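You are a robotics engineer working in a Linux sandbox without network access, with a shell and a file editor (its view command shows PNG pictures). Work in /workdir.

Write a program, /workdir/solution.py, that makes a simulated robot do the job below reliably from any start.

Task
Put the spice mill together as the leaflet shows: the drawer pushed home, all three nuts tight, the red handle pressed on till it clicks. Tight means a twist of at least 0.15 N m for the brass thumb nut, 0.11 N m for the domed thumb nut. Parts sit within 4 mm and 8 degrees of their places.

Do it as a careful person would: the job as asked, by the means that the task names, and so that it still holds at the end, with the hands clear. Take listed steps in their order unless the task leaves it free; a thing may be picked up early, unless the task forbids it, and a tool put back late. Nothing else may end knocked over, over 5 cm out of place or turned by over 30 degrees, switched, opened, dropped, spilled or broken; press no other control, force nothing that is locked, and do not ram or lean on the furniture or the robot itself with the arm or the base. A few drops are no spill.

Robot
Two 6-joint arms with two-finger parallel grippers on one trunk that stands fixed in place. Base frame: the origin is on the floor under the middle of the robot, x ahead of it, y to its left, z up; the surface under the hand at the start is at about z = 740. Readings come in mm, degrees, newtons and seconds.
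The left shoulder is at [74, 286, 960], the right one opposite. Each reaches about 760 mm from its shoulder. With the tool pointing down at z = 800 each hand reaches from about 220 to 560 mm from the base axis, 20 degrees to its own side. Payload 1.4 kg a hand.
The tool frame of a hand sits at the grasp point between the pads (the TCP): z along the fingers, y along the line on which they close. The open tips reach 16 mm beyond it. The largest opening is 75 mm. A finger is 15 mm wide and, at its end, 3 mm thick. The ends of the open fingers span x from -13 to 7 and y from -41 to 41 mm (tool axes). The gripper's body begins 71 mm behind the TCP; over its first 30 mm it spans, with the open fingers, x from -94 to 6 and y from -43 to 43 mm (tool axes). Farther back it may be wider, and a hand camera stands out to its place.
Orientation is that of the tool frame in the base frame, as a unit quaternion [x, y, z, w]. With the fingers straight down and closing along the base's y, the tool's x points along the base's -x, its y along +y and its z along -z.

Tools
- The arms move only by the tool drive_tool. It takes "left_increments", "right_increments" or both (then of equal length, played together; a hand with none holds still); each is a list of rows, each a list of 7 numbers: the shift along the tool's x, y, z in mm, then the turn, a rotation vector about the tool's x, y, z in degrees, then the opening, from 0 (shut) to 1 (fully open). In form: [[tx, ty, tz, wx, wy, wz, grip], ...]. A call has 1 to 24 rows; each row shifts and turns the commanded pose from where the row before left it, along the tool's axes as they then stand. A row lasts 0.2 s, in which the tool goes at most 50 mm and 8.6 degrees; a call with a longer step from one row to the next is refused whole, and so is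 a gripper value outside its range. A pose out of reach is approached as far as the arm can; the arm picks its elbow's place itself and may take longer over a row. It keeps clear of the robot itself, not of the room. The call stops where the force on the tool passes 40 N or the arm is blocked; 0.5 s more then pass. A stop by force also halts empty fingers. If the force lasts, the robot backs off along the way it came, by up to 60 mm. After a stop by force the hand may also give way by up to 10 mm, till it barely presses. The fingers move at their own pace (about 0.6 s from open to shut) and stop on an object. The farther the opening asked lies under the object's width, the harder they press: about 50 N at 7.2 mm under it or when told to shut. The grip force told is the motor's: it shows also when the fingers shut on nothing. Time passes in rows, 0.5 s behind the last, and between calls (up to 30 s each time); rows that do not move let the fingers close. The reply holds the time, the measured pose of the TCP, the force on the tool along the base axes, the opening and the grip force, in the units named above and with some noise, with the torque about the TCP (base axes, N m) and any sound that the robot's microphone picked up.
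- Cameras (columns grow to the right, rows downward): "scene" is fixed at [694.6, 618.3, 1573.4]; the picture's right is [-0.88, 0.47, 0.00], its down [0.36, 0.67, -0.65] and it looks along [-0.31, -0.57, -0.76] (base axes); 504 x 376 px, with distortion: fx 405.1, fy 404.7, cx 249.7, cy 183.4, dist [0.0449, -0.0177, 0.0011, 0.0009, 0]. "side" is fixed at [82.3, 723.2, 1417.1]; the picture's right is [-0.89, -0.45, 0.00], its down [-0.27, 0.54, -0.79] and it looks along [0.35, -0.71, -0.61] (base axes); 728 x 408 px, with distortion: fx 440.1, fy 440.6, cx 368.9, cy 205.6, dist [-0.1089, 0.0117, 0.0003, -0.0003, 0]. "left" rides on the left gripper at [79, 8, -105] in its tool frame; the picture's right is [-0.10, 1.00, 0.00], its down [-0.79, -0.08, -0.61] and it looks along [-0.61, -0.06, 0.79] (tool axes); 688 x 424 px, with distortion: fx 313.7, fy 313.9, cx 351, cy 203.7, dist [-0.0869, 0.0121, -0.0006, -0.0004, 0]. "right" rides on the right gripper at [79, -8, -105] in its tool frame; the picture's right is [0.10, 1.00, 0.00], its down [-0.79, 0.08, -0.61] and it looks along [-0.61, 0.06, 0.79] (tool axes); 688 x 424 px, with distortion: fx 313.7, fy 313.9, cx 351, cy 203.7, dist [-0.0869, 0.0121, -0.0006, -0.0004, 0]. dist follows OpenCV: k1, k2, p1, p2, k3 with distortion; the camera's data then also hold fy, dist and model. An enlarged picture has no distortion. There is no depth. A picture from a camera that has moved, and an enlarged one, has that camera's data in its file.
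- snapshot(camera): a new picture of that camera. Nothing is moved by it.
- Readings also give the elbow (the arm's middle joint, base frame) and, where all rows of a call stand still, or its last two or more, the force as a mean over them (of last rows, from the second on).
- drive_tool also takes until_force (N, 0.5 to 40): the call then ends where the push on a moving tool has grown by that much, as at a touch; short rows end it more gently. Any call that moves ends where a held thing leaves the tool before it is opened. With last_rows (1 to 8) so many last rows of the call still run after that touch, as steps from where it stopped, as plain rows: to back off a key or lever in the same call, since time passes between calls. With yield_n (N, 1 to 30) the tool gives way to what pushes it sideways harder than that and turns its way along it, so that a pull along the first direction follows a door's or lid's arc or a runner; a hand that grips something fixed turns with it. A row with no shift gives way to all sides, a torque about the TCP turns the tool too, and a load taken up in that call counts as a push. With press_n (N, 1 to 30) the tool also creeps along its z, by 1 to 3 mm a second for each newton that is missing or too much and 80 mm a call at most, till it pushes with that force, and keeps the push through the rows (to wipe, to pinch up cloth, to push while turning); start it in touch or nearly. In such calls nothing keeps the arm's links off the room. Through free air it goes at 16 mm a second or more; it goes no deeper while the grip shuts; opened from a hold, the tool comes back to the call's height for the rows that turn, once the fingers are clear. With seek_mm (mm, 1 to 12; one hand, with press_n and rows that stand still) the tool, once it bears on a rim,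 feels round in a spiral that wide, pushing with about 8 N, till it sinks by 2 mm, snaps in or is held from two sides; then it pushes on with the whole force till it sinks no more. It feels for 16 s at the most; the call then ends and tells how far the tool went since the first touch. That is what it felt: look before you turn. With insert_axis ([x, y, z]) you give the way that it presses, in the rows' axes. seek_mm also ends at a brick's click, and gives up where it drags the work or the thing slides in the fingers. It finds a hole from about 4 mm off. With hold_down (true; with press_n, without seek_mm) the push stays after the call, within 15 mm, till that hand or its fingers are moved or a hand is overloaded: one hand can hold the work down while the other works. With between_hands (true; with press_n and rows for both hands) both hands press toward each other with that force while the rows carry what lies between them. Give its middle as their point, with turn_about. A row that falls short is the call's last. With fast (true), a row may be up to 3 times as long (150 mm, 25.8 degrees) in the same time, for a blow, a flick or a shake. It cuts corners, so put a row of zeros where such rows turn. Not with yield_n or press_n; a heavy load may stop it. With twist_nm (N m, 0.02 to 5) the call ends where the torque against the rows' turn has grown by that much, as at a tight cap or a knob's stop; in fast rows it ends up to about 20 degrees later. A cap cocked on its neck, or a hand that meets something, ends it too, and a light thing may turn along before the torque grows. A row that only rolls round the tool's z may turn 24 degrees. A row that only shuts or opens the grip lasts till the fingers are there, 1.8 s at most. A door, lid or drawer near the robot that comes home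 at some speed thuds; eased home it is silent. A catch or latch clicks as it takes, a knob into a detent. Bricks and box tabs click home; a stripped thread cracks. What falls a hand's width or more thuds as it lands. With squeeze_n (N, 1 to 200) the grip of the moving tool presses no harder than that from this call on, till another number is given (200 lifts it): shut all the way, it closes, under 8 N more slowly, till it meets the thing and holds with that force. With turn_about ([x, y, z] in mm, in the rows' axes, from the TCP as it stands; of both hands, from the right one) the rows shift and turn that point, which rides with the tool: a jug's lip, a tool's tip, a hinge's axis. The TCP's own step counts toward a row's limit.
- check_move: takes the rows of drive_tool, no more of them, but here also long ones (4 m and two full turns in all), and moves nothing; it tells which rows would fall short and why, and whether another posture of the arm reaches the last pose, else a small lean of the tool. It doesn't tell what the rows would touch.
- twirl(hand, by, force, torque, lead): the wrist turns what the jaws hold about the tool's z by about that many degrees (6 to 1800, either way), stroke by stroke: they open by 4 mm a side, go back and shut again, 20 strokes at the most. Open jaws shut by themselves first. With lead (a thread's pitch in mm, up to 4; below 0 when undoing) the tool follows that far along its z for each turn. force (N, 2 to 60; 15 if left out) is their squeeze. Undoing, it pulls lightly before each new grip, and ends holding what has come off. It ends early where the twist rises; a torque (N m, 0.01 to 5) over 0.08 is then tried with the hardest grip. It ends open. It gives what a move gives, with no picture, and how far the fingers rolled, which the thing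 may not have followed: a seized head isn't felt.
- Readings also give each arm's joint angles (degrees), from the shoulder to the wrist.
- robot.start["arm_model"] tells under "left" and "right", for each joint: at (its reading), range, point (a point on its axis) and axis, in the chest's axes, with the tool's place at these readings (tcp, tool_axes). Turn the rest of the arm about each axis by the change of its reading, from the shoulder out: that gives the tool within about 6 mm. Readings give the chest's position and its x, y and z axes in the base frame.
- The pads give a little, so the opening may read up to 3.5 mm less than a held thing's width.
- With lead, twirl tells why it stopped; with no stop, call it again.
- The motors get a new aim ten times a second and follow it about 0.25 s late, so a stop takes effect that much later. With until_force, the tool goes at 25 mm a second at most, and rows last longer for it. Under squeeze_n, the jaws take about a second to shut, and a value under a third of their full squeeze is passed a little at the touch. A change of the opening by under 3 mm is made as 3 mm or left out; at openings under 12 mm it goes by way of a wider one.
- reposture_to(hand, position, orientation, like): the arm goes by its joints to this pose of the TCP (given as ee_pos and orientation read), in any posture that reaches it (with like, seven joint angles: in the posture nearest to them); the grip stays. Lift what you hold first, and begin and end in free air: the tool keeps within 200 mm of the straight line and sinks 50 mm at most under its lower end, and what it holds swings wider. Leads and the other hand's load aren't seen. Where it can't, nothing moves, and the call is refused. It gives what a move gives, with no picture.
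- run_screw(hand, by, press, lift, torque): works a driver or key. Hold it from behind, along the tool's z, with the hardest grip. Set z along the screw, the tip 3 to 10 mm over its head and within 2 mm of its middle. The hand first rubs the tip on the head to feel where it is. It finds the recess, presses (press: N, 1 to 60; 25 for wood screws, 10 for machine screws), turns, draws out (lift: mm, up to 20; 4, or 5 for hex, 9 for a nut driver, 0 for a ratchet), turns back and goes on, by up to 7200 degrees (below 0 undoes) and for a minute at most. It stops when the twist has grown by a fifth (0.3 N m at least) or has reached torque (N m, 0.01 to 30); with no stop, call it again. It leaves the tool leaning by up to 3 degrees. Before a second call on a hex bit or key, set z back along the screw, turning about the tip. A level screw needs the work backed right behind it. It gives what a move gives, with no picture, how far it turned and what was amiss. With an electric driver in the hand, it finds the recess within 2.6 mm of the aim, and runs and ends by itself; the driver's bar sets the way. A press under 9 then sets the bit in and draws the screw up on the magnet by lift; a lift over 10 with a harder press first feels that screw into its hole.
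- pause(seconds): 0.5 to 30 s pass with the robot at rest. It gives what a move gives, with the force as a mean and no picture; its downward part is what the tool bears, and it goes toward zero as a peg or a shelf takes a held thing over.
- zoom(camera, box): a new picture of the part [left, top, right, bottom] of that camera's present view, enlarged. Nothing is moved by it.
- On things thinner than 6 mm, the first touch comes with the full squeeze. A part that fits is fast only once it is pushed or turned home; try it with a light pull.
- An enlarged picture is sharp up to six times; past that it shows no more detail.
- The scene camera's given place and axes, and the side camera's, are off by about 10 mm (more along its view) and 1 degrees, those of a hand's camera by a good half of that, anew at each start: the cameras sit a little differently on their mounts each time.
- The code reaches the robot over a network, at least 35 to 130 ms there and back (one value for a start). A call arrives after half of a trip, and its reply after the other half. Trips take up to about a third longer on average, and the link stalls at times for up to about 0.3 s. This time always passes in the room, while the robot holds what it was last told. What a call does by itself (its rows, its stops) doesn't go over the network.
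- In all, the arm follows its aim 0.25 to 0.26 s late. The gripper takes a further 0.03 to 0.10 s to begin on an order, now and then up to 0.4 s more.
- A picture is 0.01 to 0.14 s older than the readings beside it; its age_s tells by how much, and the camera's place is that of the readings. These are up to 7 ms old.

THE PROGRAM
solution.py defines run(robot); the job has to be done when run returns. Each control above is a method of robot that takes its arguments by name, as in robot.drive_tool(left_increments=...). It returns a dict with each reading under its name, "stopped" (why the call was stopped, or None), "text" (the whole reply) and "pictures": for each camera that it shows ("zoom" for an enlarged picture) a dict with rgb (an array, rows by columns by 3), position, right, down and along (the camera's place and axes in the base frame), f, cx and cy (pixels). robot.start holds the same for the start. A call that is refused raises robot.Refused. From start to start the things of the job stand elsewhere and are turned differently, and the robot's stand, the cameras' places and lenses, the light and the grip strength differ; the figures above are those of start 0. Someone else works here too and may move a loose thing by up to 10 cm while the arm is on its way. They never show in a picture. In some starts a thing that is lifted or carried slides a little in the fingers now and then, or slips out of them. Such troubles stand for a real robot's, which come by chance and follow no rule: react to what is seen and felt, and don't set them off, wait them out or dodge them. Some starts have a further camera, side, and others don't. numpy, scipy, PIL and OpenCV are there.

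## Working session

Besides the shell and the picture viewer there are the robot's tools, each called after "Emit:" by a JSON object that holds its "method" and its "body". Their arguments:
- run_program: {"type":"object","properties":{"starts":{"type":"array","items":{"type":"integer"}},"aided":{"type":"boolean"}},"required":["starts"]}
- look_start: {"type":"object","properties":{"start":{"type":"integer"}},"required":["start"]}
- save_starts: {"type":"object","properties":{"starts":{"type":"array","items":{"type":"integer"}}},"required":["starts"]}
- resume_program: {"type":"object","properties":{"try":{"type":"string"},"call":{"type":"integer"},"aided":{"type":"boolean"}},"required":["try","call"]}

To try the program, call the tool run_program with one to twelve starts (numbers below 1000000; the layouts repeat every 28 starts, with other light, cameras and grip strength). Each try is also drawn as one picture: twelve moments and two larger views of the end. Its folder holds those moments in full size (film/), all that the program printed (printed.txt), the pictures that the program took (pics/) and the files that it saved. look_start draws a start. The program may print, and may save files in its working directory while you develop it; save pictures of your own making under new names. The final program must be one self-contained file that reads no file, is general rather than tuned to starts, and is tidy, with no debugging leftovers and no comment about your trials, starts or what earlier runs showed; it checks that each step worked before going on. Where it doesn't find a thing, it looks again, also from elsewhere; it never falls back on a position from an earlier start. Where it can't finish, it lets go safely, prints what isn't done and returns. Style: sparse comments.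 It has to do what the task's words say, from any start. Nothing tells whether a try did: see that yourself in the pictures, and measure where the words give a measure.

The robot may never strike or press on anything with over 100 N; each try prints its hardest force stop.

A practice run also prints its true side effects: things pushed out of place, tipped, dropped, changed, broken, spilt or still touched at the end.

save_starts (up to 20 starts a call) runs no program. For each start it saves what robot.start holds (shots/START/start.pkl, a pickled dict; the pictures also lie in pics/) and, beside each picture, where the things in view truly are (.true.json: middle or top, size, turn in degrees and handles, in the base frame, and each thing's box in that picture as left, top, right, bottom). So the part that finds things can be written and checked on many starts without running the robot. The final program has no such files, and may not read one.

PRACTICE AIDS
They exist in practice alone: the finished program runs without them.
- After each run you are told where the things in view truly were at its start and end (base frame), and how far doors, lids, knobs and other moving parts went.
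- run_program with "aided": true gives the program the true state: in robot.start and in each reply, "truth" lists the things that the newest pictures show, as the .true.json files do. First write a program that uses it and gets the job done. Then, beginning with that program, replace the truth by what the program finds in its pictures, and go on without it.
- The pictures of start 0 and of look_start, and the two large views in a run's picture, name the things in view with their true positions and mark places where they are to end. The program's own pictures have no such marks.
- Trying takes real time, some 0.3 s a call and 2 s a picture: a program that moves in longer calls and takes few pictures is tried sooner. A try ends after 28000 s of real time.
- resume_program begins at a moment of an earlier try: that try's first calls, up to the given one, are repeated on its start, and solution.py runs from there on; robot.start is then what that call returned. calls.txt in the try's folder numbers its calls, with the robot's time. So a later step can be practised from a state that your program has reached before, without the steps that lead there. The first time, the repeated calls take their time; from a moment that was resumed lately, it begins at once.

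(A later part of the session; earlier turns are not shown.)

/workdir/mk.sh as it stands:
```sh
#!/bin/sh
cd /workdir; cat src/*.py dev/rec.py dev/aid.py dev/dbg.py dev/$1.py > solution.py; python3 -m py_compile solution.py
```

View /tmp/a.png

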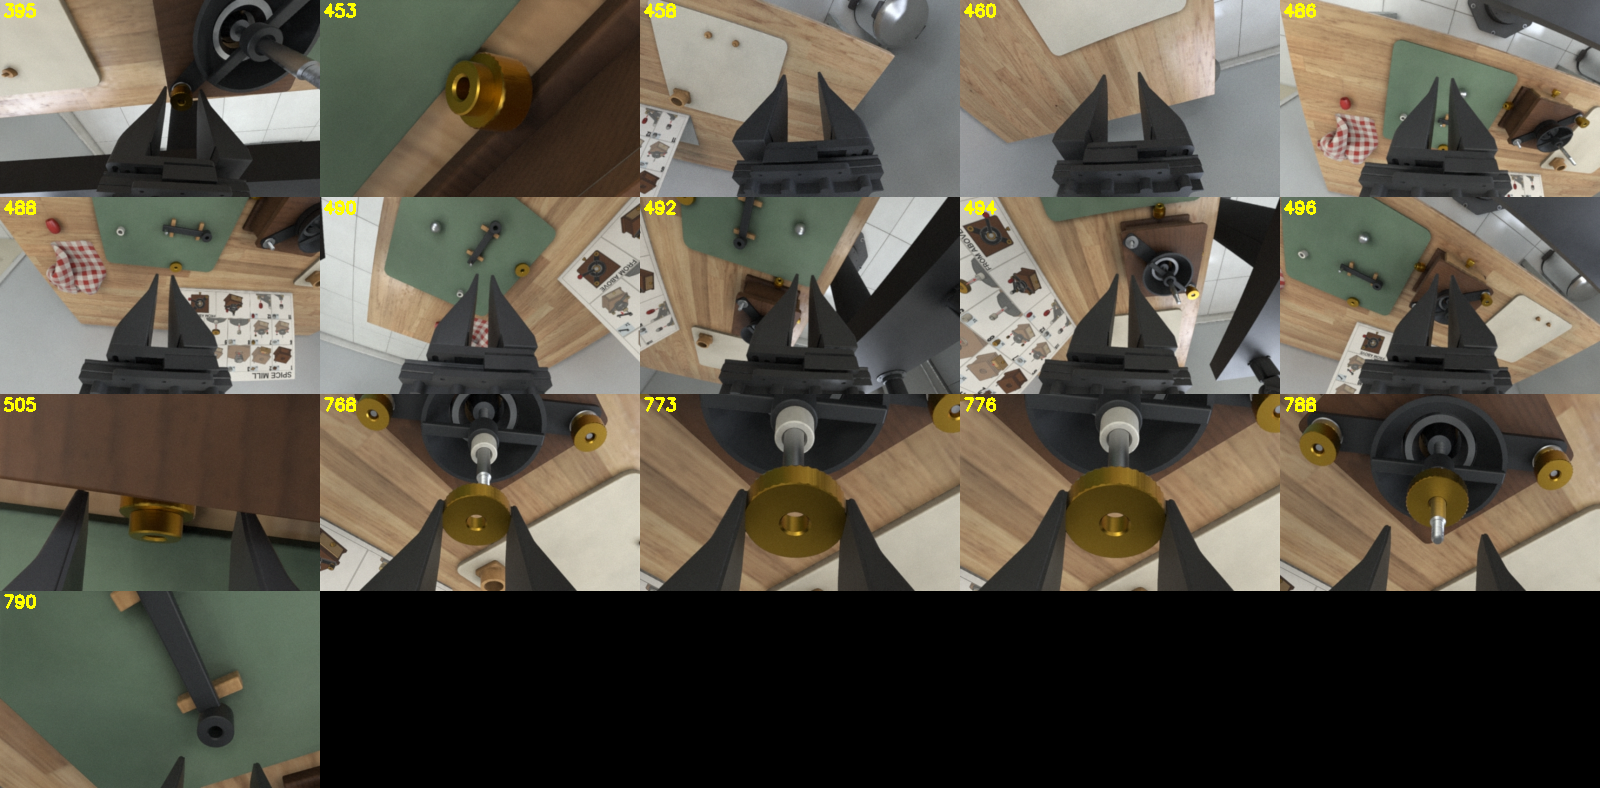

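```bash
cd /workdir; cat runs/03[789]_start*/printed.txt runs/040_start*/printed.txt | grep Trouble | sed -e 's/row [0-9]*/row N/' | cut -c1-110 | sort | uniq -c | sort -rn | head -24; grep -l "handle does not go down" runs/03[789]_start*/printed.txt runs/040_start*/printed.txt; for d in runs/039_start* runs/040_start*; do echo -n "${d#runs/} "; awk '/step 18/{f=1} /step 19/{f=0} f&&/ (sink|wiggle|route|TROUBLE) /{$1="";$2="";print}' $d/out.txt | cut -c1-46 | tr '\n' '|' | cut -c1-330; echo; done
```

```text
     22 Trouble: the right hand was stopped in row N (right hand): the held thing left the tool; the commanded pose is
     12 Trouble: the right hand fell short
      6 Trouble: the fingers missed the domed nut
      6 Trouble: no grip can move the handle
      5 Trouble: the left hand was stopped in row N (left hand): the held thing left the tool; the commanded pose is n
      5 Trouble: the handle is not on its seat
      4 Trouble: the wheel is not where it was
      4 Trouble: the second brass nut is not where it was
      4 Trouble: no grip can move the spindle
      3 Trouble: the spindle does not go down
      3 Trouble: the ring burr is not where it was
      3 Trouble: the handle does not go down
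      2 Trouble: the spindle is not where it was
      2 Trouble: the spacer is not where it was
      2 Trouble: the ring burr is not on its seat
      2 Trouble: the first brass nut is not where it was
      2 Trouble: no grip can move the spacer
      1 Trouble: the mill is not where it was
      1 Trouble: the handle is not where it was
      1 Trouble: the domed nut is not where it was
runs/038_start93/printed.txt
runs/038_start97/printed.txt
runs/040_start128/printed.txt
039_start113   route handle right -50 1.9 2.25 True [ 416.9|  sink 8 [-0.01 -1.22 9.75]|  sink 1 [-0.01 -1.07 -0.74]|

039_start114   route handle right -60 1.64 2.82 True [ 321.|  sink 8 [ 1.31 -0.5 5.84]|  sink 1 [ 0.16 -1.74 -0.88]|

039_start115   route handle right -50 1.36 2.21 True [ 350.|  route handle right 270 0.9 0.79 False [ 430.|  route handle right -50 1.42 2.21 True [ 350.|  TROUBLE Trouble('the right hand was stopped |  route handle right 10 0.63 0.81 True [ 349.9|  route handle right -50 2.93 2.15 True [ 349.|  TROUBLE Trouble('the right hand was stopped | 

039_start116   route handle left 60 1.28 3.25 False [315.88|  route handle right 10 1.03 0.74 True [ 351.1|  sink 8 [-0.54 -0.48 5.19]|  sink 1 [-0.07 -0.63 -1.89]|

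039_start121   route handle right -50 1.45 2.1 True [ 368.2|  route handle right 270 1.83 0.77 False [ 457|  route handle right -50 1.44 2.1 True [ 368.2|  sink 8 [ 1.93 0.5 11.11]|  wiggle 2.5 [-0.33 0.99 11.17] [-1.1 -2.5 1.2|  sink 8 [ 2.23 0.24 10.8 ]|  wiggle 5.0 [-0.84 -0.75 8.01] [-0.6 -1.4 0.4|  sink 1 [ 0.56 -0.43 -0.77]|

039_start129   route handle right 270 0.79 0.73 False [ 428|  route handle right -50 1.5 2.2 True [ 327.23|  sink 8 [ 0.33 -1.81 6.15]|  sink 1 [-0.03 -0.92 -1.07]|

039_start130   route handle right 23542.0 6.17 5.42 False [|  route handle right 5542.0 6.01 6.0 False [ 3|  route handle right -50 1.55 2.25 True [ 424.|  route handle right -50 2.12 2.25 True [ 424.|  sink 8 [-0.05 0.31 4.99]|  sink 1 [-0.17 -0.27 -0.74]|

039_start132   route handle right -50 1.48 2.28 True [ 364.|  route handle right -270 1.01 0.79 False [ 45|  route handle right -50 1.45 2.28 True [ 364.|  sink 8 [1.4 0.02 9.58]|  sink 1 [4.02 0.14 8.61]|  wiggle 2.5 [-1.51 -1.36 4.09] [-0.1 0.1 -0.4|  sink 1 [-0.62 0.12 -1.62]|

039_start134   route handle right -50 1.44 2.2 True [ 366.3|  sink 8 [ 0.16 -0.17 5.62]|  sink 1 [ 0.23 0.28 -1.47]|

039_start135   route handle right -50 2.48 2.19 True [ 374.|  route handle right 120 2.05 1.8 False [ 527.|  route handle right -50 1.7 2.19 True [ 374.2|  sink 8 [-0.19 -0.01 6.32]|  sink 1 [-0.42 0.06 -1.35]|

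039_start136   route handle right -50 1.36 2.09 True [ 351.|  route handle right -50 1.33 2.09 True [ 351.|  sink 8 [ 2.77 0.43 12.66]|  wiggle 2.5 [-0.47 -0.24 13.97] [-0.4 -2.1 1.|  sink 8 [ 2.9 -0.26 13.09]|  wiggle 5.0 [-1.88 0.09 8.84] [-0.5 -1.5 0.1]|  sink 1 [-0.29 -0.04 -1.61]|

039_start137   route handle right 270 1.98 0.61 False [390.|  route handle right -50 1.82 2.26 True [ 286.|  sink 8 [ 1.71 0.47 10.7 ]|  wiggle 2.5 [-1.92 -0.8 6.9 ] [-0.5 0.9 0.2]|  sink 1 [-0.99 0.61 -1.38]|

040_start117   route handle right -50 1.92 2.11 True [ 352.|  sink 8 [ 2.34 -0.19 10.76]|  wiggle 2.5 [ 1.62 -0.48 11.07] [-0.7 0.5 1.2|  sink 8 [ 2.98 -0.68 10.86]|  wiggle 5.0 [-0.23 -0.1 6.97] [-0.4 -1.5 -0.1|  sink 1 [ 0.62 0.26 -1.03]|

040_start118   route handle right 270 0.74 0.68 False [ 489|  route handle right -50 1.6 2.3 True [ 310.85|  route handle right -50 1.59 2.3 True [ 310.8|  sink 8 [ 1.89 0.19 10.2 ]|  wiggle 2.5 [-0.88 -0.92 5.88] [-0.1 1.2 0.6]|  sink 1 [-0.7 0.53 -1.49]|

040_start120   route handle right -50 1.33 2.13 True [ 361.|  sink 8 [ 2.05 -0.26 13.73]|  wiggle 2.5 [-0.91 -1.07 14.84] [-0.9 -0.8 0.|  sink 8 [ 2.32 -0.88 13.46]|  wiggle 5.0 [-1.35 -3.03 12.65] [-0.5 -1. 0. |  sink 8 [-0.3 -1.72 5.69]|  sink 1 [-0.53 -0.59 -0.6 ]|

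040_start122   route handle right -50 1.75 2.14 True [ 353.|  route handle right -270 1.52 0.77 False [ 51|  route handle right -50 1.46 2.14 True [ 353.|  TROUBLE Trouble('the right hand was stopped |  route handle right -105 1.12 0.81 False [ 38|  route handle right -50 1.58 2.14 True [ 353.|  sink 8 [ 5. 0.14 13.2 ]|  wiggle 2.5 [ 0.35 -0

040_start123   route handle right -50 1.48 2.2 True [ 359.3|  sink 8 [-0.18 -0.58 5.6 ]|  sink 1 [ 0.28 -0.23 -1.36]|

040_start124   route handle right -50 1.47 2.12 True [ 347.|  route handle right 270 0.81 0.77 False [ 500|  route handle right -50 1.45 2.12 True [ 347.|  sink 8 [ 0.03 -0.24 5.62]|  sink 1 [-0.02 0.53 -1.15]|

040_start125   route handle right -50 1.37 2.17 True [ 375.|  sink 8 [-0.33 -0.82 5.09]|  sink 1 [-0.26 -0.63 -1.69]|

040_start126   route handle right -60 1.8 2.87 True [ 313.0|  sink 8 [-1.34 0.31 5.99]|  sink 1 [-1.92 0.7 0.39]|

040_start127   route handle right -50 1.36 2.31 True [ 318.|  sink 8 [-0.02 -0.35 10.91]|  wiggle 2.5 [-1.31 -1.57 5.88] [-0.5 0.7 0.5]|  sink 1 [-1.31 -0.17 -2.39]|

040_start128   route handle right -50 2.23 2.13 True [ 358.|  sink 8 [ 1.02 -0.22 9.68]|  sink 1 [3.12 0.1 8.55]|  wiggle 2.5 [ 0.4 -1.04 9.7 ] [ 0.5 -1.6 2.2]|  sink 1 [ 3.58 -1.15 9.12]|  wiggle 5.0 [ 0.03 -0.4 9.9 ] [-0.9 -3.5 1. ]|  sink 1 [ 3.84 -0.61 9.21]|  TROUBLE Trouble('the handle does not go down|  route handle right -50 2.13 2.2

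040_start131   route handle right -50 1.37 2.27 True [ 352.|  route handle right -270 0.89 0.82 False [ 51|  route handle right -50 1.43 2.27 True [ 352.|  sink 8 [-1.2 0.52 5.26]|  sink 1 [-1.21 0.37 -1.66]|

040_start133   route handle right -50 1.93 2.4 True [ 275.4|  TROUBLE Trouble('the right hand was stopped |  TROUBLE Trouble('no grip can move the handle|  TROUBLE Trouble('no grip can move the handle|  TROUBLE Trouble('no grip can move the handle|  TROUBLE Trouble('no grip can move the handle|  TROUBLE Trouble('no grip can move the handle| 
```

```bash
cd /workdir; cmp solution.py dev/final_041.py && ./mk.sh full
```

```text
(no output)
```

Emit:
{"method": "run_program", "body": {"starts": [210,211,212,213,214,215,216,217,218,219,220,221], "aided": true}}

```text
start 210: the program ran to its end; ended at 1801 s after 904 calls; force stops 0; side effects: none; picture: runs/042_start210/film.png
truly, at the start (base frame, mm): wooden mill body middle [506.0, -183.0, 790.0], turned -84.0 degrees; mill drawer middle [581.0, -541.0, 771.0], turned 85.0 degrees; ring burr middle [480.0, 23.0, 764.0], turned 17.0 degrees; burr spindle middle [541.0, 37.0, 814.0], turned -89.0 degrees; iron hopper middle [450.0, 232.0, 775.0], turned 35.0 degrees; washer middle [330.0, 120.0, 759.0], turned -89.0 degrees; washer middle [330.0, 180.0, 759.0], turned -89.0 degrees; white spacer middle [361.0, -113.0, 746.0], turned -130.0 degrees; brass setting wheel middle [311.0, -60.0, 744.0], turned 83.0 degrees; iron crank middle [452.0, -412.0, 771.0], turned -90.0 degrees; brass thumb nut middle [468.0, -46.0, 750.0], turned -127.0 degrees; brass thumb nut middle [419.0, 76.0, 760.0], turned 42.0 degrees; domed thumb nut middle [287.0, -425.0, 761.0], turned 15.0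 degrees; red crank handle middle [275.0, -266.0, 753.0], turned 26.0 degrees; green parts board middle [427.0, -459.0, 749.0], turned -90.0 degrees; cream parts board middle [440.0, 141.0, 760.0], turned -89.0 degrees
truly, at the end (base frame, mm): wooden mill body middle [323.0, -87.0, 790.0], turned -93.0 degrees; mill drawer middle [296.0, -86.0, 773.0], turned -93.0 degrees; ring burr middle [322.0, -87.0, 814.0], turned -91.0 degrees; burr spindle middle [322.0, -87.0, 855.0], turned 175.0 degrees; iron hopper middle [323.0, -87.0, 841.0], turned -49.0 degrees; washer middle [271.0, -30.0, 821.0], turned -78.0 degrees; washer middle [372.0, -144.0, 821.0], turned -139.0 degrees; white spacer middle [323.0, -87.0, 872.0], turned -139.0 degrees; brass setting wheel middle [323.0, -88.0, 883.0], turned 71.0 degrees; iron crank middle [320.0, -131.0, 896.0], turned -94.0 degrees; brass thumb nut middle [372.0, -144.0, 833.0], turned -149.0 degrees; brass thumb nut middle [271.0, -29.0, 833.0], turned -21.0 degrees; domed thumb nut middle [323.0, -89.0, 915.0], turned 62.0 degrees; red crank handle middle [316.0, -177.0, 902.0], turned -40.0 degrees; green parts board middle [427.0, -459.0, 749.0], turned -90.0 degrees; cream parts board middle [440.0, 141.0, 760.0], turned -89.0 degrees
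Trouble: the spacer is not where it was
Trouble: the left hand was stopped in row 5 (left hand): the held thing left the tool; the commanded pose is now the measured one
The mill is put together.

start 211: the program ran to its end; ended at 1741 s after 893 calls; force stops 0; side effects: none; picture: runs/042_start211/film.png
truly, at the start (base frame, mm): wooden mill body middle [483.0, -138.0, 790.0], turned -104.0 degrees; mill drawer middle [328.0, -486.0, 771.0], turned 5.0 degrees; ring burr middle [599.0, 108.0, 761.0], turned -109.0 degrees; burr spindle middle [539.0, 30.0, 814.0], turned -90.0 degrees; iron hopper middle [465.0, 170.0, 775.0], turned 108.0 degrees; washer middle [329.0, 115.0, 759.0], turned -90.0 degrees; washer middle [329.0, 175.0, 759.0], turned -90.0 degrees; white spacer middle [262.0, -382.0, 746.0], turned -68.0 degrees; brass setting wheel middle [558.0, -580.0, 754.0], turned -160.0 degrees; iron crank middle [464.0, -407.0, 771.0], turned -90.0 degrees; brass thumb nut middle [265.0, -52.0, 750.0], turned -78.0 degrees; brass thumb nut middle [292.0, -191.0, 750.0], turned 11.0 degrees; domed thumb nut middle [251.0, -137.0, 751.0], turned 36.0 degrees; red crank handle middle [522.0, -367.0, 763.0], turned -179.0 degrees; cream parts board middle [439.0, 135.0, 760.0], turned -90.0 degrees; green parts board middle [439.0, -455.0, 749.0], turned -90.0 degrees
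truly, at the end (base frame, mm): wooden mill body middle [331.0, -97.0, 790.0], turned -94.0 degrees; mill drawer middle [304.0, -96.0, 773.0], turned -94.0 degrees; ring burr middle [330.0, -97.0, 814.0], turned 156.0 degrees; burr spindle middle [330.0, -98.0, 854.0], turned 174.0 degrees; iron hopper middle [330.0, -98.0, 841.0], turned 131.0 degrees; washer middle [280.0, -40.0, 821.0], turned -108.0 degrees; washer middle [380.0, -155.0, 821.0], turned -139.0 degrees; white spacer middle [330.0, -98.0, 872.0], turned 71.0 degrees; brass setting wheel middle [330.0, -99.0, 883.0], turned -89.0 degrees; iron crank middle [326.0, -142.0, 896.0], turned -95.0 degrees; brass thumb nut middle [280.0, -40.0, 833.0], turned -124.0 degrees; brass thumb nut middle [380.0, -155.0, 833.0], turned -46.0 degrees; domed thumb nut middle [330.0, -100.0, 915.0], turned -26.0 degrees; red crank handle middle [323.0, -188.0, 903.0], turned 111.0 degrees; green parts board middle [439.0, -455.0, 749.0], turned -90.0 degrees; cream parts board middle [439.0, 135.0, 760.0], turned -90.0 degrees
Trouble: the ring burr is not where it was
Trouble: a place is out of the cameras' sight
Trouble: no grip can move the ring burr
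Trouble: no grip can move the ring burr
Trouble: no grip can move the ring burr
Trouble: no grip can move the ring burr
The mill is put together.

start 212: the program ran to its end; ended at 1581 s after 868 calls; force stops 0; side effects: none; picture: runs/042_start212/film.png
truly, at the start (base frame, mm): wooden mill body middle [491.0, -111.0, 790.0], turned -63.0 degrees; mill drawer middle [384.0, -513.0, 771.0], turned -126.0 degrees; ring burr middle [270.0, 147.0, 759.0], turned 26.0 degrees; burr spindle middle [539.0, 80.0, 814.0], turned -90.0 degrees; iron hopper middle [554.0, 281.0, 775.0], turned -28.0 degrees; washer middle [329.0, 165.0, 759.0], turned -90.0 degrees; washer middle [329.0, 225.0, 759.0], turned -90.0 degrees; white spacer middle [356.0, -27.0, 746.0], turned -11.0 degrees; brass setting wheel middle [350.0, -136.0, 744.0], turned -29.0 degrees; iron crank middle [464.0, -357.0, 771.0], turned -90.0 degrees; brass thumb nut middle [294.0, 271.0, 760.0], turned 1.0 degrees; brass thumb nut middle [421.0, 223.0, 760.0], turned -20.0 degrees; domed thumb nut middle [556.0, -318.0, 761.0], turned 69.0 degrees; red crank handle middle [582.0, -502.0, 763.0], turned 150.0 degrees; cream parts board middle [439.0, 185.0, 760.0], turned -90.0 degrees; green parts board middle [439.0, -405.0, 749.0], turned -90.0 degrees
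truly, at the end (base frame, mm): wooden mill body middle [342.0, -72.0, 790.0], turned -87.0 degrees; mill drawer middle [314.0, -74.0, 773.0], turned -87.0 degrees; ring burr middle [341.0, -72.0, 814.0], turned 73.0 degrees; burr spindle middle [342.0, -73.0, 854.0], turned -178.0 degrees; iron hopper middle [342.0, -73.0, 841.0], turned -41.0 degrees; washer middle [284.0, -22.0, 821.0], turned -147.0 degrees; washer middle [398.0, -123.0, 821.0], turned -56.0 degrees; white spacer middle [342.0, -73.0, 872.0], turned -27.0 degrees; brass setting wheel middle [342.0, -73.0, 883.0], turned -108.0 degrees; iron crank middle [343.0, -117.0, 896.0], turned -89.0 degrees; brass thumb nut middle [398.0, -123.0, 833.0], turned -59.0 degrees; brass thumb nut middle [285.0, -21.0, 833.0], turned -72.0 degrees; domed thumb nut middle [343.0, -74.0, 915.0], turned 45.0 degrees; red crank handle middle [344.0, -163.0, 903.0], turned 153.0 degrees; green parts board middle [439.0, -405.0, 749.0], turned -90.0 degrees; cream parts board middle [439.0, 185.0, 760.0], turned -90.0 degrees
Trouble: the fingers missed the drawer
Trouble: the second brass nut is not where it was
The mill is put together.

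start 213: the program ran to its end; ended at 1443 s after 738 calls; force stops 0; side effects: none; picture: runs/042_start213/film.png
truly, at the start (base frame, mm): wooden mill body middle [475.0, 12.0, 790.0], turned -88.0 degrees; mill drawer middle [347.0, -260.0, 771.0], turned -135.0 degrees; ring burr middle [351.0, 34.0, 754.0], turned 1.0 degrees; burr spindle middle [537.0, 188.0, 814.0], turned -92.0 degrees; iron hopper middle [489.0, 388.0, 775.0], turned -23.0 degrees; washer middle [330.0, 280.0, 759.0], turned -92.0 degrees; washer middle [332.0, 340.0, 759.0], turned -92.0 degrees; white spacer middle [474.0, -404.0, 756.0], turned -84.0 degrees; brass setting wheel middle [507.0, -294.0, 754.0], turned 30.0 degrees; iron crank middle [456.0, -231.0, 771.0], turned -94.0 degrees; brass thumb nut middle [497.0, 232.0, 760.0], turned -28.0 degrees; brass thumb nut middle [391.0, 204.0, 760.0], turned 87.0 degrees; domed thumb nut middle [551.0, -180.0, 761.0], turned -40.0 degrees; red crank handle middle [348.0, -130.0, 763.0], turned 11.0 degrees; cream parts board middle [441.0, 296.0, 760.0], turned -92.0 degrees; green parts board middle [427.0, -277.0, 749.0], turned -94.0 degrees
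truly, at the end (base frame, mm): wooden mill body middle [333.0, -38.0, 790.0], turned -92.0 degrees; mill drawer middle [306.0, -38.0, 773.0], turned -92.0 degrees; ring burr middle [332.0, -37.0, 814.0], turned -46.0 degrees; burr spindle middle [332.0, -38.0, 854.0], turned 178.0 degrees; iron hopper middle [332.0, -38.0, 841.0], turned -46.0 degrees; washer middle [384.0, -93.0, 821.0], turned -31.0 degrees; washer middle [279.0, 18.0, 821.0], turned -62.0 degrees; white spacer middle [332.0, -38.0, 872.0], turned -46.0 degrees; brass setting wheel middle [332.0, -38.0, 883.0], turned 63.0 degrees; iron crank middle [331.0, -81.0, 896.0], turned -92.0 degrees; brass thumb nut middle [279.0, 18.0, 833.0], turned -87.0 degrees; brass thumb nut middle [384.0, -93.0, 833.0], turned 35.0 degrees; domed thumb nut middle [332.0, -39.0, 915.0], turned -65.0 degrees; red crank handle middle [330.0, -127.0, 904.0], turned -67.0 degrees; cream parts board middle [441.0, 296.0, 760.0], turned -92.0 degrees; green parts board middle [427.0, -277.0, 749.0], turned -94.0 degrees
The mill is put together.

start 214: the program ran to its end; ended at 1661 s after 864 calls; force stops 0; side effects: none; picture: runs/042_start214/film.png
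truly, at the start (base frame, mm): wooden mill body middle [557.0, -132.0, 790.0], turned -76.0 degrees; mill drawer middle [407.0, -324.0, 771.0], turned -158.0 degrees; ring burr middle [505.0, 84.0, 764.0], turned 105.0 degrees; burr spindle middle [639.0, 30.0, 814.0], turned -90.0 degrees; iron hopper middle [656.0, 188.0, 775.0], turned -107.0 degrees; washer middle [429.0, 115.0, 759.0], turned -90.0 degrees; washer middle [429.0, 175.0, 759.0], turned -90.0 degrees; white spacer middle [370.0, -88.0, 746.0], turned -161.0 degrees; brass setting wheel middle [640.0, -564.0, 754.0], turned -115.0 degrees; iron crank middle [563.0, -404.0, 771.0], turned -93.0 degrees; brass thumb nut middle [540.0, 262.0, 760.0], turned 171.0 degrees; brass thumb nut middle [439.0, -203.0, 750.0], turned -157.0 degrees; domed thumb nut middle [433.0, -140.0, 751.0], turned 177.0 degrees; red crank handle middle [677.0, -499.0, 763.0], turned -148.0 degrees; green parts board middle [535.0, -450.0, 749.0], turned -93.0 degrees; cream parts board middle [539.0, 135.0, 760.0], turned -90.0 degrees
truly, at the end (base frame, mm): wooden mill body middle [417.0, -194.0, 790.0], turned -91.0 degrees; mill drawer middle [389.0, -194.0, 773.0], turned -91.0 degrees; ring burr middle [416.0, -195.0, 814.0], turned 106.0 degrees; burr spindle middle [416.0, -195.0, 855.0], turned -151.0 degrees; iron hopper middle [417.0, -195.0, 841.0], turned 135.0 degrees; washer middle [362.0, -140.0, 821.0], turned -150.0 degrees; washer middle [469.0, -249.0, 821.0], turned -90.0 degrees; white spacer middle [417.0, -195.0, 872.0], turned 177.0 degrees; brass setting wheel middle [417.0, -196.0, 883.0], turned -62.0 degrees; iron crank middle [416.0, -239.0, 896.0], turned -91.0 degrees; brass thumb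 nut middle [363.0, -139.0, 833.0], turned 119.0 degrees; brass thumb nut middle [469.0, -249.0, 833.0], turned 166.0 degrees; domed thumb nut middle [417.0, -197.0, 915.0], turned 134.0 degrees; red crank handle middle [416.0, -285.0, 902.0], turned -112.0 degrees; green parts board middle [535.0, -450.0, 749.0], turned -93.0 degrees
Trouble: the right hand was stopped in row 6 (right hand): the held thing left the tool; the commanded pose is now the measured one
Trouble: the right hand was stopped in row 6 (right hand): the held thing left the tool; the commanded pose is now the measured one
Trouble: the right hand was stopped in row 6 (right hand): the held thing left the tool; the commanded pose is now the measured one
The mill is put together.

start 215: the program ran to its end; ended at 1579 s after 800 calls; force stops 0; side effects: none; picture: runs/042_start215/film.png
truly, at the start (base frame, mm): wooden mill body middle [484.0, -124.0, 790.0], turned -62.0 degrees; mill drawer middle [329.0, -479.0, 771.0], turned -149.0 degrees; ring burr middle [341.0, 13.0, 758.0], turned -172.0 degrees; burr spindle middle [539.0, 80.0, 814.0], turned -90.0 degrees; iron hopper middle [506.0, 284.0, 775.0], turned 108.0 degrees; washer middle [329.0, 165.0, 759.0], turned -90.0 degrees; washer middle [329.0, 225.0, 759.0], turned -90.0 degrees; white spacer middle [622.0, -456.0, 746.0], turned -107.0 degrees; brass setting wheel middle [331.0, -115.0, 744.0], turned -96.0 degrees; iron crank middle [464.0, -357.0, 771.0], turned -90.0 degrees; brass thumb nut middle [278.0, 153.0, 751.0], turned 103.0 degrees; brass thumb nut middle [544.0, 16.0, 750.0], turned -178.0 degrees; domed thumb nut middle [265.0, -234.0, 751.0], turned 72.0 degrees; red crank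 handle middle [552.0, -376.0, 763.0], turned -15.0 degrees; cream parts board middle [439.0, 185.0, 760.0], turned -90.0 degrees; green parts board middle [439.0, -405.0, 749.0], turned -90.0 degrees
truly, at the end (base frame, mm): wooden mill body middle [367.0, -66.0, 790.0], turned -89.0 degrees; mill drawer middle [339.0, -66.0, 773.0], turned -89.0 degrees; ring burr middle [366.0, -66.0, 814.0], turned -51.0 degrees; burr spindle middle [365.0, -67.0, 854.0], turned -178.0 degrees; iron hopper middle [365.0, -67.0, 841.0], turned 136.0 degrees; washer middle [310.0, -13.0, 821.0], turned -44.0 degrees; washer middle [420.0, -120.0, 821.0], turned 166.0 degrees; white spacer middle [365.0, -67.0, 872.0], turned -53.0 degrees; brass setting wheel middle [365.0, -68.0, 883.0], turned -103.0 degrees; iron crank middle [366.0, -110.0, 896.0], turned -89.0 degrees; brass thumb nut middle [421.0, -119.0, 833.0], turned -41.0 degrees; brass thumb nut middle [311.0, -13.0, 833.0], turned 161.0 degrees; domed thumb nut middle [365.0, -68.0, 915.0], turned -41.0 degrees; red crank handle middle [367.0, -157.0, 904.0], turned 122.0 degrees; green parts board middle [439.0, -405.0, 749.0], turned -90.0 degrees; cream parts board middle [439.0, 185.0, 760.0], turned -90.0 degrees
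Trouble: the right hand was stopped in row 5 (right hand): the held thing left the tool; the commanded pose is now the measured one
The mill is put together.

start 216: the program ran to its end; ended at 1582 s after 788 calls; force stops 0; side effects: none; picture: runs/042_start216/film.png
truly, at the start (base frame, mm): wooden mill body middle [551.0, -105.0, 790.0], turned -93.0 degrees; mill drawer middle [346.0, -553.0, 770.0], turned -94.0 degrees; ring burr middle [314.0, 136.0, 754.0], turned 55.0 degrees; burr spindle middle [589.0, 80.0, 814.0], turned -90.0 degrees; iron hopper middle [534.0, 319.0, 775.0], turned -161.0 degrees; washer middle [379.0, 165.0, 759.0], turned -90.0 degrees; washer middle [379.0, 225.0, 759.0], turned -90.0 degrees; white spacer middle [479.0, -293.0, 756.0], turned -47.0 degrees; brass setting wheel middle [402.0, -45.0, 744.0], turned 95.0 degrees; iron crank middle [514.0, -359.0, 771.0], turned -94.0 degrees; brass thumb nut middle [342.0, 65.0, 760.0], turned 50.0 degrees; brass thumb nut middle [416.0, -8.0, 750.0], turned -22.0 degrees; domed thumb nut middle [561.0, -511.0, 761.0], turned -28.0 degrees; red crank handle middle [572.0, -449.0, 763.0], turned -149.0 degrees; green parts board middle [486.0, -405.0, 749.0], turned -94.0 degrees; cream parts board middle [489.0, 185.0, 760.0], turned -90.0 degrees
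truly, at the end (base frame, mm): wooden mill body middle [371.0, -74.0, 790.0], turned -92.0 degrees; mill drawer middle [343.0, -73.0, 773.0], turned -92.0 degrees; ring burr middle [370.0, -75.0, 814.0], turned 59.0 degrees; burr spindle middle [371.0, -75.0, 855.0], turned 177.0 degrees; iron hopper middle [371.0, -75.0, 841.0], turned 133.0 degrees; washer middle [318.0, -18.0, 821.0], turned -151.0 degrees; washer middle [422.0, -130.0, 821.0], turned -152.0 degrees; white spacer middle [371.0, -75.0, 872.0], turned -22.0 degrees; brass setting wheel middle [371.0, -76.0, 883.0], turned 81.0 degrees; iron crank middle [370.0, -118.0, 896.0], turned -92.0 degrees; brass thumb nut middle [318.0, -19.0, 833.0], turned 15.0 degrees; brass thumb nut middle [423.0, -130.0, 833.0], turned 19.0 degrees; domed thumb nut middle [372.0, -76.0, 915.0], turned -23.0 degrees; red crank handle middle [369.0, -165.0, 903.0], turned 129.0 degrees; green parts board middle [486.0, -405.0, 749.0], turned -94.0 degrees; cream parts board middle [489.0, 185.0, 760.0], turned -90.0 degrees
Trouble: the drawer is not where it was
The mill is put together.

start 217: the program ran to its end; ended at 1452 s after 776 calls; force stops 0; side effects: none; picture: runs/042_start217/film.png
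truly, at the start (base frame, mm): wooden mill body middle [443.0, -235.0, 790.0], turned -94.0 degrees; mill drawer middle [312.0, -584.0, 771.0], turned 107.0 degrees; ring burr middle [215.0, 135.0, 754.0], turned -151.0 degrees; burr spindle middle [489.0, -20.0, 814.0], turned -90.0 degrees; iron hopper middle [409.0, 136.0, 775.0], turned -168.0 degrees; washer middle [279.0, 65.0, 759.0], turned -90.0 degrees; washer middle [279.0, 125.0, 759.0], turned -90.0 degrees; white spacer middle [360.0, -450.0, 756.0], turned -125.0 degrees; brass setting wheel middle [318.0, -258.0, 744.0], turned -51.0 degrees; iron crank middle [414.0, -457.0, 771.0], turned -90.0 degrees; brass thumb nut middle [300.0, -326.0, 750.0], turned -29.0 degrees; brass thumb nut middle [299.0, 3.0, 760.0], turned -178.0 degrees; domed thumb nut middle [206.0, -218.0, 751.0], turned -78.0 degrees; red crank handle middle [332.0, -387.0, 763.0], turned -25.0 degrees; cream parts board middle [389.0, 85.0, 760.0], turned -90.0 degrees; green parts board middle [389.0, -505.0, 749.0], turned -90.0 degrees
truly, at the end (base frame, mm): wooden mill body middle [287.0, -154.0, 790.0], turned -95.0 degrees; mill drawer middle [260.0, -152.0, 773.0], turned -95.0 degrees; ring burr middle [286.0, -154.0, 814.0], turned -141.0 degrees; burr spindle middle [286.0, -155.0, 854.0], turned 175.0 degrees; iron hopper middle [286.0, -154.0, 841.0], turned 129.0 degrees; washer middle [238.0, -95.0, 821.0], turned -126.0 degrees; washer middle [334.0, -213.0, 821.0], turned -111.0 degrees; white spacer middle [286.0, -155.0, 872.0], turned -81.0 degrees; brass setting wheel middle [286.0, -156.0, 883.0], turned -164.0 degrees; iron crank middle [283.0, -198.0, 896.0], turned -96.0 degrees; brass thumb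 nut middle [334.0, -213.0, 833.0], turned 14.0 degrees; brass thumb nut middle [237.0, -95.0, 833.0], turned 122.0 degrees; domed thumb nut middle [286.0, -156.0, 915.0], turned 146.0 degrees; red crank handle middle [278.0, -244.0, 903.0], turned -85.0 degrees; green parts board middle [389.0, -505.0, 749.0], turned -90.0 degrees; cream parts board middle [389.0, 85.0, 760.0], turned -90.0 degrees
Trouble: the domed nut is not where it was
Trouble: the drawer is not where it was
The mill is put together.

start 218: the program ran to its end; ended at 1581 s after 801 calls; force stops 0; side effects: none; picture: runs/042_start218/film.png
truly, at the start (base frame, mm): wooden mill body middle [530.0, -75.0, 790.0], turned -93.0 degrees; mill drawer middle [346.0, -481.0, 770.0], turned 170.0 degrees; ring burr middle [536.0, 129.0, 764.0], turned -5.0 degrees; burr spindle middle [589.0, 130.0, 814.0], turned -90.0 degrees; iron hopper middle [614.0, 328.0, 775.0], turned 171.0 degrees; washer middle [379.0, 215.0, 759.0], turned -90.0 degrees; washer middle [379.0, 275.0, 759.0], turned -90.0 degrees; white spacer middle [607.0, -427.0, 756.0], turned 145.0 degrees; brass setting wheel middle [571.0, -471.0, 754.0], turned 1.0 degrees; iron crank middle [506.0, -288.0, 771.0], turned -94.0 degrees; brass thumb nut middle [413.0, -142.0, 750.0], turned 125.0 degrees; brass thumb nut middle [297.0, 194.0, 750.0], turned 126.0 degrees; domed thumb nut middle [481.0, 51.0, 751.0], turned 128.0 degrees; red crank handle middle [615.0, -255.0, 763.0], turned 64.0 degrees; cream parts board middle [489.0, 235.0, 760.0], turned -90.0 degrees; green parts board middle [478.0, -334.0, 749.0], turned -94.0 degrees
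truly, at the end (base frame, mm): wooden mill body middle [372.0, -87.0, 790.0], turned -92.0 degrees; mill drawer middle [345.0, -87.0, 773.0], turned -91.0 degrees; ring burr middle [371.0, -87.0, 814.0], turned -38.0 degrees; burr spindle middle [370.0, -88.0, 854.0], turned 178.0 degrees; iron hopper middle [370.0, -87.0, 841.0], turned 134.0 degrees; washer middle [423.0, -143.0, 821.0], turned -163.0 degrees; washer middle [318.0, -32.0, 821.0], turned -151.0 degrees; white spacer middle [370.0, -87.0, 872.0], turned -176.0 degrees; brass setting wheel middle [370.0, -88.0, 883.0], turned 109.0 degrees; iron crank middle [370.0, -131.0, 896.0], turned -91.0 degrees; brass thumb nut middle [423.0, -143.0, 833.0], turned 115.0 degrees; brass thumb nut middle [318.0, -32.0, 833.0], turned 116.0 degrees; domed thumb nut middle [370.0, -88.0, 915.0], turned 57.0 degrees; red crank handle middle [369.0, -177.0, 904.0], turned 146.0 degrees; green parts board middle [478.0, -334.0, 749.0], turned -94.0 degrees; cream parts board middle [489.0, 235.0, 760.0], turned -90.0 degrees
Trouble: the ring burr is not where it was
Trouble: the right hand was stopped in row 5 (right hand): the held thing left the tool; the commanded pose is now the measured one
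The mill is put together.

start 219: the program ran to its end; ended at 1578 s after 803 calls; force stops 0; side effects: none; picture: runs/042_start219/film.png
truly, at the start (base frame, mm): wooden mill body middle [530.0, -89.0, 790.0], turned -92.0 degrees; mill drawer middle [417.0, -529.0, 771.0], turned 27.0 degrees; ring burr middle [591.0, 28.0, 759.0], turned -108.0 degrees; burr spindle middle [585.0, 89.0, 814.0], turned -92.0 degrees; iron hopper middle [533.0, 274.0, 775.0], turned 60.0 degrees; washer middle [378.0, 182.0, 759.0], turned -92.0 degrees; washer middle [381.0, 242.0, 759.0], turned -92.0 degrees; white spacer middle [517.0, -272.0, 756.0], turned 46.0 degrees; brass setting wheel middle [492.0, -220.0, 744.0], turned -42.0 degrees; iron crank middle [514.0, -357.0, 771.0], turned -90.0 degrees; brass thumb nut middle [393.0, -31.0, 750.0], turned 107.0 degrees; brass thumb nut middle [339.0, 43.0, 750.0], turned -125.0 degrees; domed thumb nut middle [299.0, -233.0, 751.0], turned 67.0 degrees; red crank handle middle [597.0, -234.0, 753.0], turned 130.0 degrees; green parts board middle [489.0, -405.0, 749.0], turned -90.0 degrees; cream parts board middle [489.0, 198.0, 760.0], turned -92.0 degrees
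truly, at the end (base frame, mm): wooden mill body middle [381.0, -108.0, 790.0], turned -95.0 degrees; mill drawer middle [353.0, -106.0, 773.0], turned -95.0 degrees; ring burr middle [380.0, -109.0, 814.0], turned -81.0 degrees; burr spindle middle [380.0, -109.0, 854.0], turned 146.0 degrees; iron hopper middle [380.0, -109.0, 841.0], turned -50.0 degrees; washer middle [330.0, -51.0, 821.0], turned -170.0 degrees; washer middle [429.0, -166.0, 821.0], turned -170.0 degrees; white spacer middle [380.0, -109.0, 872.0], turned -20.0 degrees; brass setting wheel middle [381.0, -110.0, 883.0], turned -19.0 degrees; iron crank middle [378.0, -152.0, 896.0], turned -94.0 degrees; brass thumb nut middle [429.0, -166.0, 833.0], turned 96.0 degrees; brass thumb nut middle [330.0, -50.0, 833.0], turned -124.0 degrees; domed thumb nut middle [381.0, -110.0, 915.0], turned -64.0 degrees; red crank handle middle [375.0, -198.0, 903.0], turned 100.0 degrees; green parts board middle [489.0, -405.0, 749.0], turned -90.0 degrees; cream parts board middle [489.0, 198.0, 760.0], turned -92.0 degrees
Trouble: the right hand was stopped in row 6 (right hand): the held thing left the tool; the commanded pose is now the measured one
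The mill is put together.

start 220: the program ran to its end; ended at 2558 s after 1338 calls; force stops 0; side effects: mill knob on the floor; picture: runs/042_start220/film.png
truly, at the start (base frame, mm): wooden mill body middle [450.0, -88.0, 790.0], turned -99.0 degrees; mill drawer middle [325.0, -517.0, 771.0], turned -109.0 degrees; ring burr middle [309.0, -68.0, 754.0], turned -109.0 degrees; burr spindle middle [486.0, 82.0, 814.0], turned -91.0 degrees; iron hopper middle [396.0, 271.0, 775.0], turned 118.0 degrees; washer middle [278.0, 172.0, 759.0], turned -91.0 degrees; washer middle [279.0, 232.0, 759.0], turned -91.0 degrees; white spacer middle [212.0, -420.0, 746.0], turned -86.0 degrees; brass setting wheel middle [281.0, -216.0, 744.0], turned -11.0 degrees; iron crank middle [414.0, -357.0, 771.0], turned -90.0 degrees; brass thumb nut middle [247.0, 298.0, 760.0], turned 171.0 degrees; brass thumb nut middle [338.0, -153.0, 750.0], turned -4.0 degrees; domed thumb nut middle [452.0, -212.0, 751.0], turned -28.0 degrees; red crank handle middle [516.0, -393.0, 763.0], turned 157.0 degrees; cream parts board middle [388.0, 190.0, 760.0], turned -91.0 degrees; green parts board middle [389.0, -405.0, 749.0], turned -90.0 degrees
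truly, at the end (base frame, mm): wooden mill body middle [370.0, -64.0, 790.0], turned -93.0 degrees; mill drawer middle [343.0, -63.0, 773.0], turned -93.0 degrees; ring burr middle [369.0, -65.0, 814.0], turned 29.0 degrees; burr spindle middle [370.0, -65.0, 855.0], turned -150.0 degrees; iron hopper middle [370.0, -65.0, 841.0], turned 132.0 degrees; washer middle [318.0, -7.0, 821.0], turned -3.0 degrees; washer middle [420.0, -120.0, 821.0], turned -60.0 degrees; white spacer middle [370.0, -65.0, 872.0], turned -151.0 degrees; brass setting wheel middle [370.0, -66.0, 883.0], turned -29.0 degrees; iron crank middle [370.0, -109.0, 895.0], turned -90.0 degrees; brass thumb nut middle [318.0, -7.0, 833.0], turned -177.0 degrees; brass thumb nut middle [421.0, -121.0, 833.0], turned -27.0 degrees; domed thumb nut middle [370.0, -67.0, 915.0], turned -79.0 degrees; red crank handle middle [-73.0, -408.0, 13.0], turned -40.0 degrees; green parts board middle [389.0, -405.0, 749.0], turned -90.0 degrees; cream parts board middle [387.0, 191.0, 760.0], turned -91.0 degrees
Trouble: the fingers missed the second washer
Trouble: the right hand was stopped in row 21 (right hand): the held thing left the tool; the commanded pose is now the measured one
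Trouble: the handle does not go down
Trouble: the handle does not go down
Trouble: the right hand was stopped in row 7 (right hand): the held thing left the tool; the commanded pose is now the measured one
Trouble: the handle is not on its seat
Trouble: the handle is not on its seat
Trouble: the handle is not on its seat
Not done: press the handle on; turn the crank to its place; check the drawer and clear the hands

start 221: the program ran to its end; ended at 1672 s after 844 calls; force stops 0; side effects: none; picture: runs/042_start221/film.png
truly, at the start (base frame, mm): wooden mill body middle [461.0, -182.0, 790.0], turned -79.0 degrees; mill drawer middle [299.0, -623.0, 771.0], turned 18.0 degrees; ring burr middle [259.0, 69.0, 754.0], turned 86.0 degrees; burr spindle middle [539.0, -20.0, 814.0], turned -90.0 degrees; iron hopper middle [536.0, 161.0, 775.0], turned 147.0 degrees; washer middle [329.0, 65.0, 759.0], turned -90.0 degrees; washer middle [329.0, 125.0, 759.0], turned -90.0 degrees; white spacer middle [339.0, -171.0, 746.0], turned -25.0 degrees; brass setting wheel middle [288.0, -189.0, 744.0], turned -158.0 degrees; iron crank middle [437.0, -462.0, 771.0], turned -90.0 degrees; brass thumb nut middle [261.0, -307.0, 750.0], turned -171.0 degrees; brass thumb nut middle [277.0, 171.0, 750.0], turned -75.0 degrees; domed thumb nut middle [305.0, -304.0, 751.0], turned 60.0 degrees; red crank handle middle [582.0, -527.0, 753.0], turned -158.0 degrees; cream parts board middle [439.0, 85.0, 760.0], turned -90.0 degrees; green parts board middle [412.0, -510.0, 749.0], turned -90.0 degrees
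truly, at the end (base frame, mm): wooden mill body middle [316.0, -158.0, 790.0], turned -90.0 degrees; mill drawer middle [289.0, -157.0, 773.0], turned -90.0 degrees; ring burr middle [315.0, -158.0, 814.0], turned 53.0 degrees; burr spindle middle [315.0, -159.0, 854.0], turned -151.0 degrees; iron hopper middle [315.0, -158.0, 841.0], turned 135.0 degrees; washer middle [368.0, -212.0, 821.0], turned -120.0 degrees; washer middle [262.0, -104.0, 821.0], turned -31.0 degrees; white spacer middle [315.0, -159.0, 872.0], turned -29.0 degrees; brass setting wheel middle [315.0, -160.0, 883.0], turned 162.0 degrees; iron crank middle [316.0, -202.0, 896.0], turned -88.0 degrees; brass thumb nut middle [369.0, -212.0, 833.0], turned 101.0 degrees; brass thumb nut middle [261.0, -104.0, 833.0], turned -72.0 degrees; domed thumb nut middle [315.0, -160.0, 915.0], turned 5.0 degrees; red crank handle middle [317.0, -249.0, 903.0], turned -94.0 degrees; green parts board middle [412.0, -510.0, 749.0], turned -90.0 degrees
Trouble: the right hand was stopped in row 4 (right hand): the held thing left the tool; the commanded pose is now the measured one
Trouble: the handle does not go down
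The mill is put together.
```

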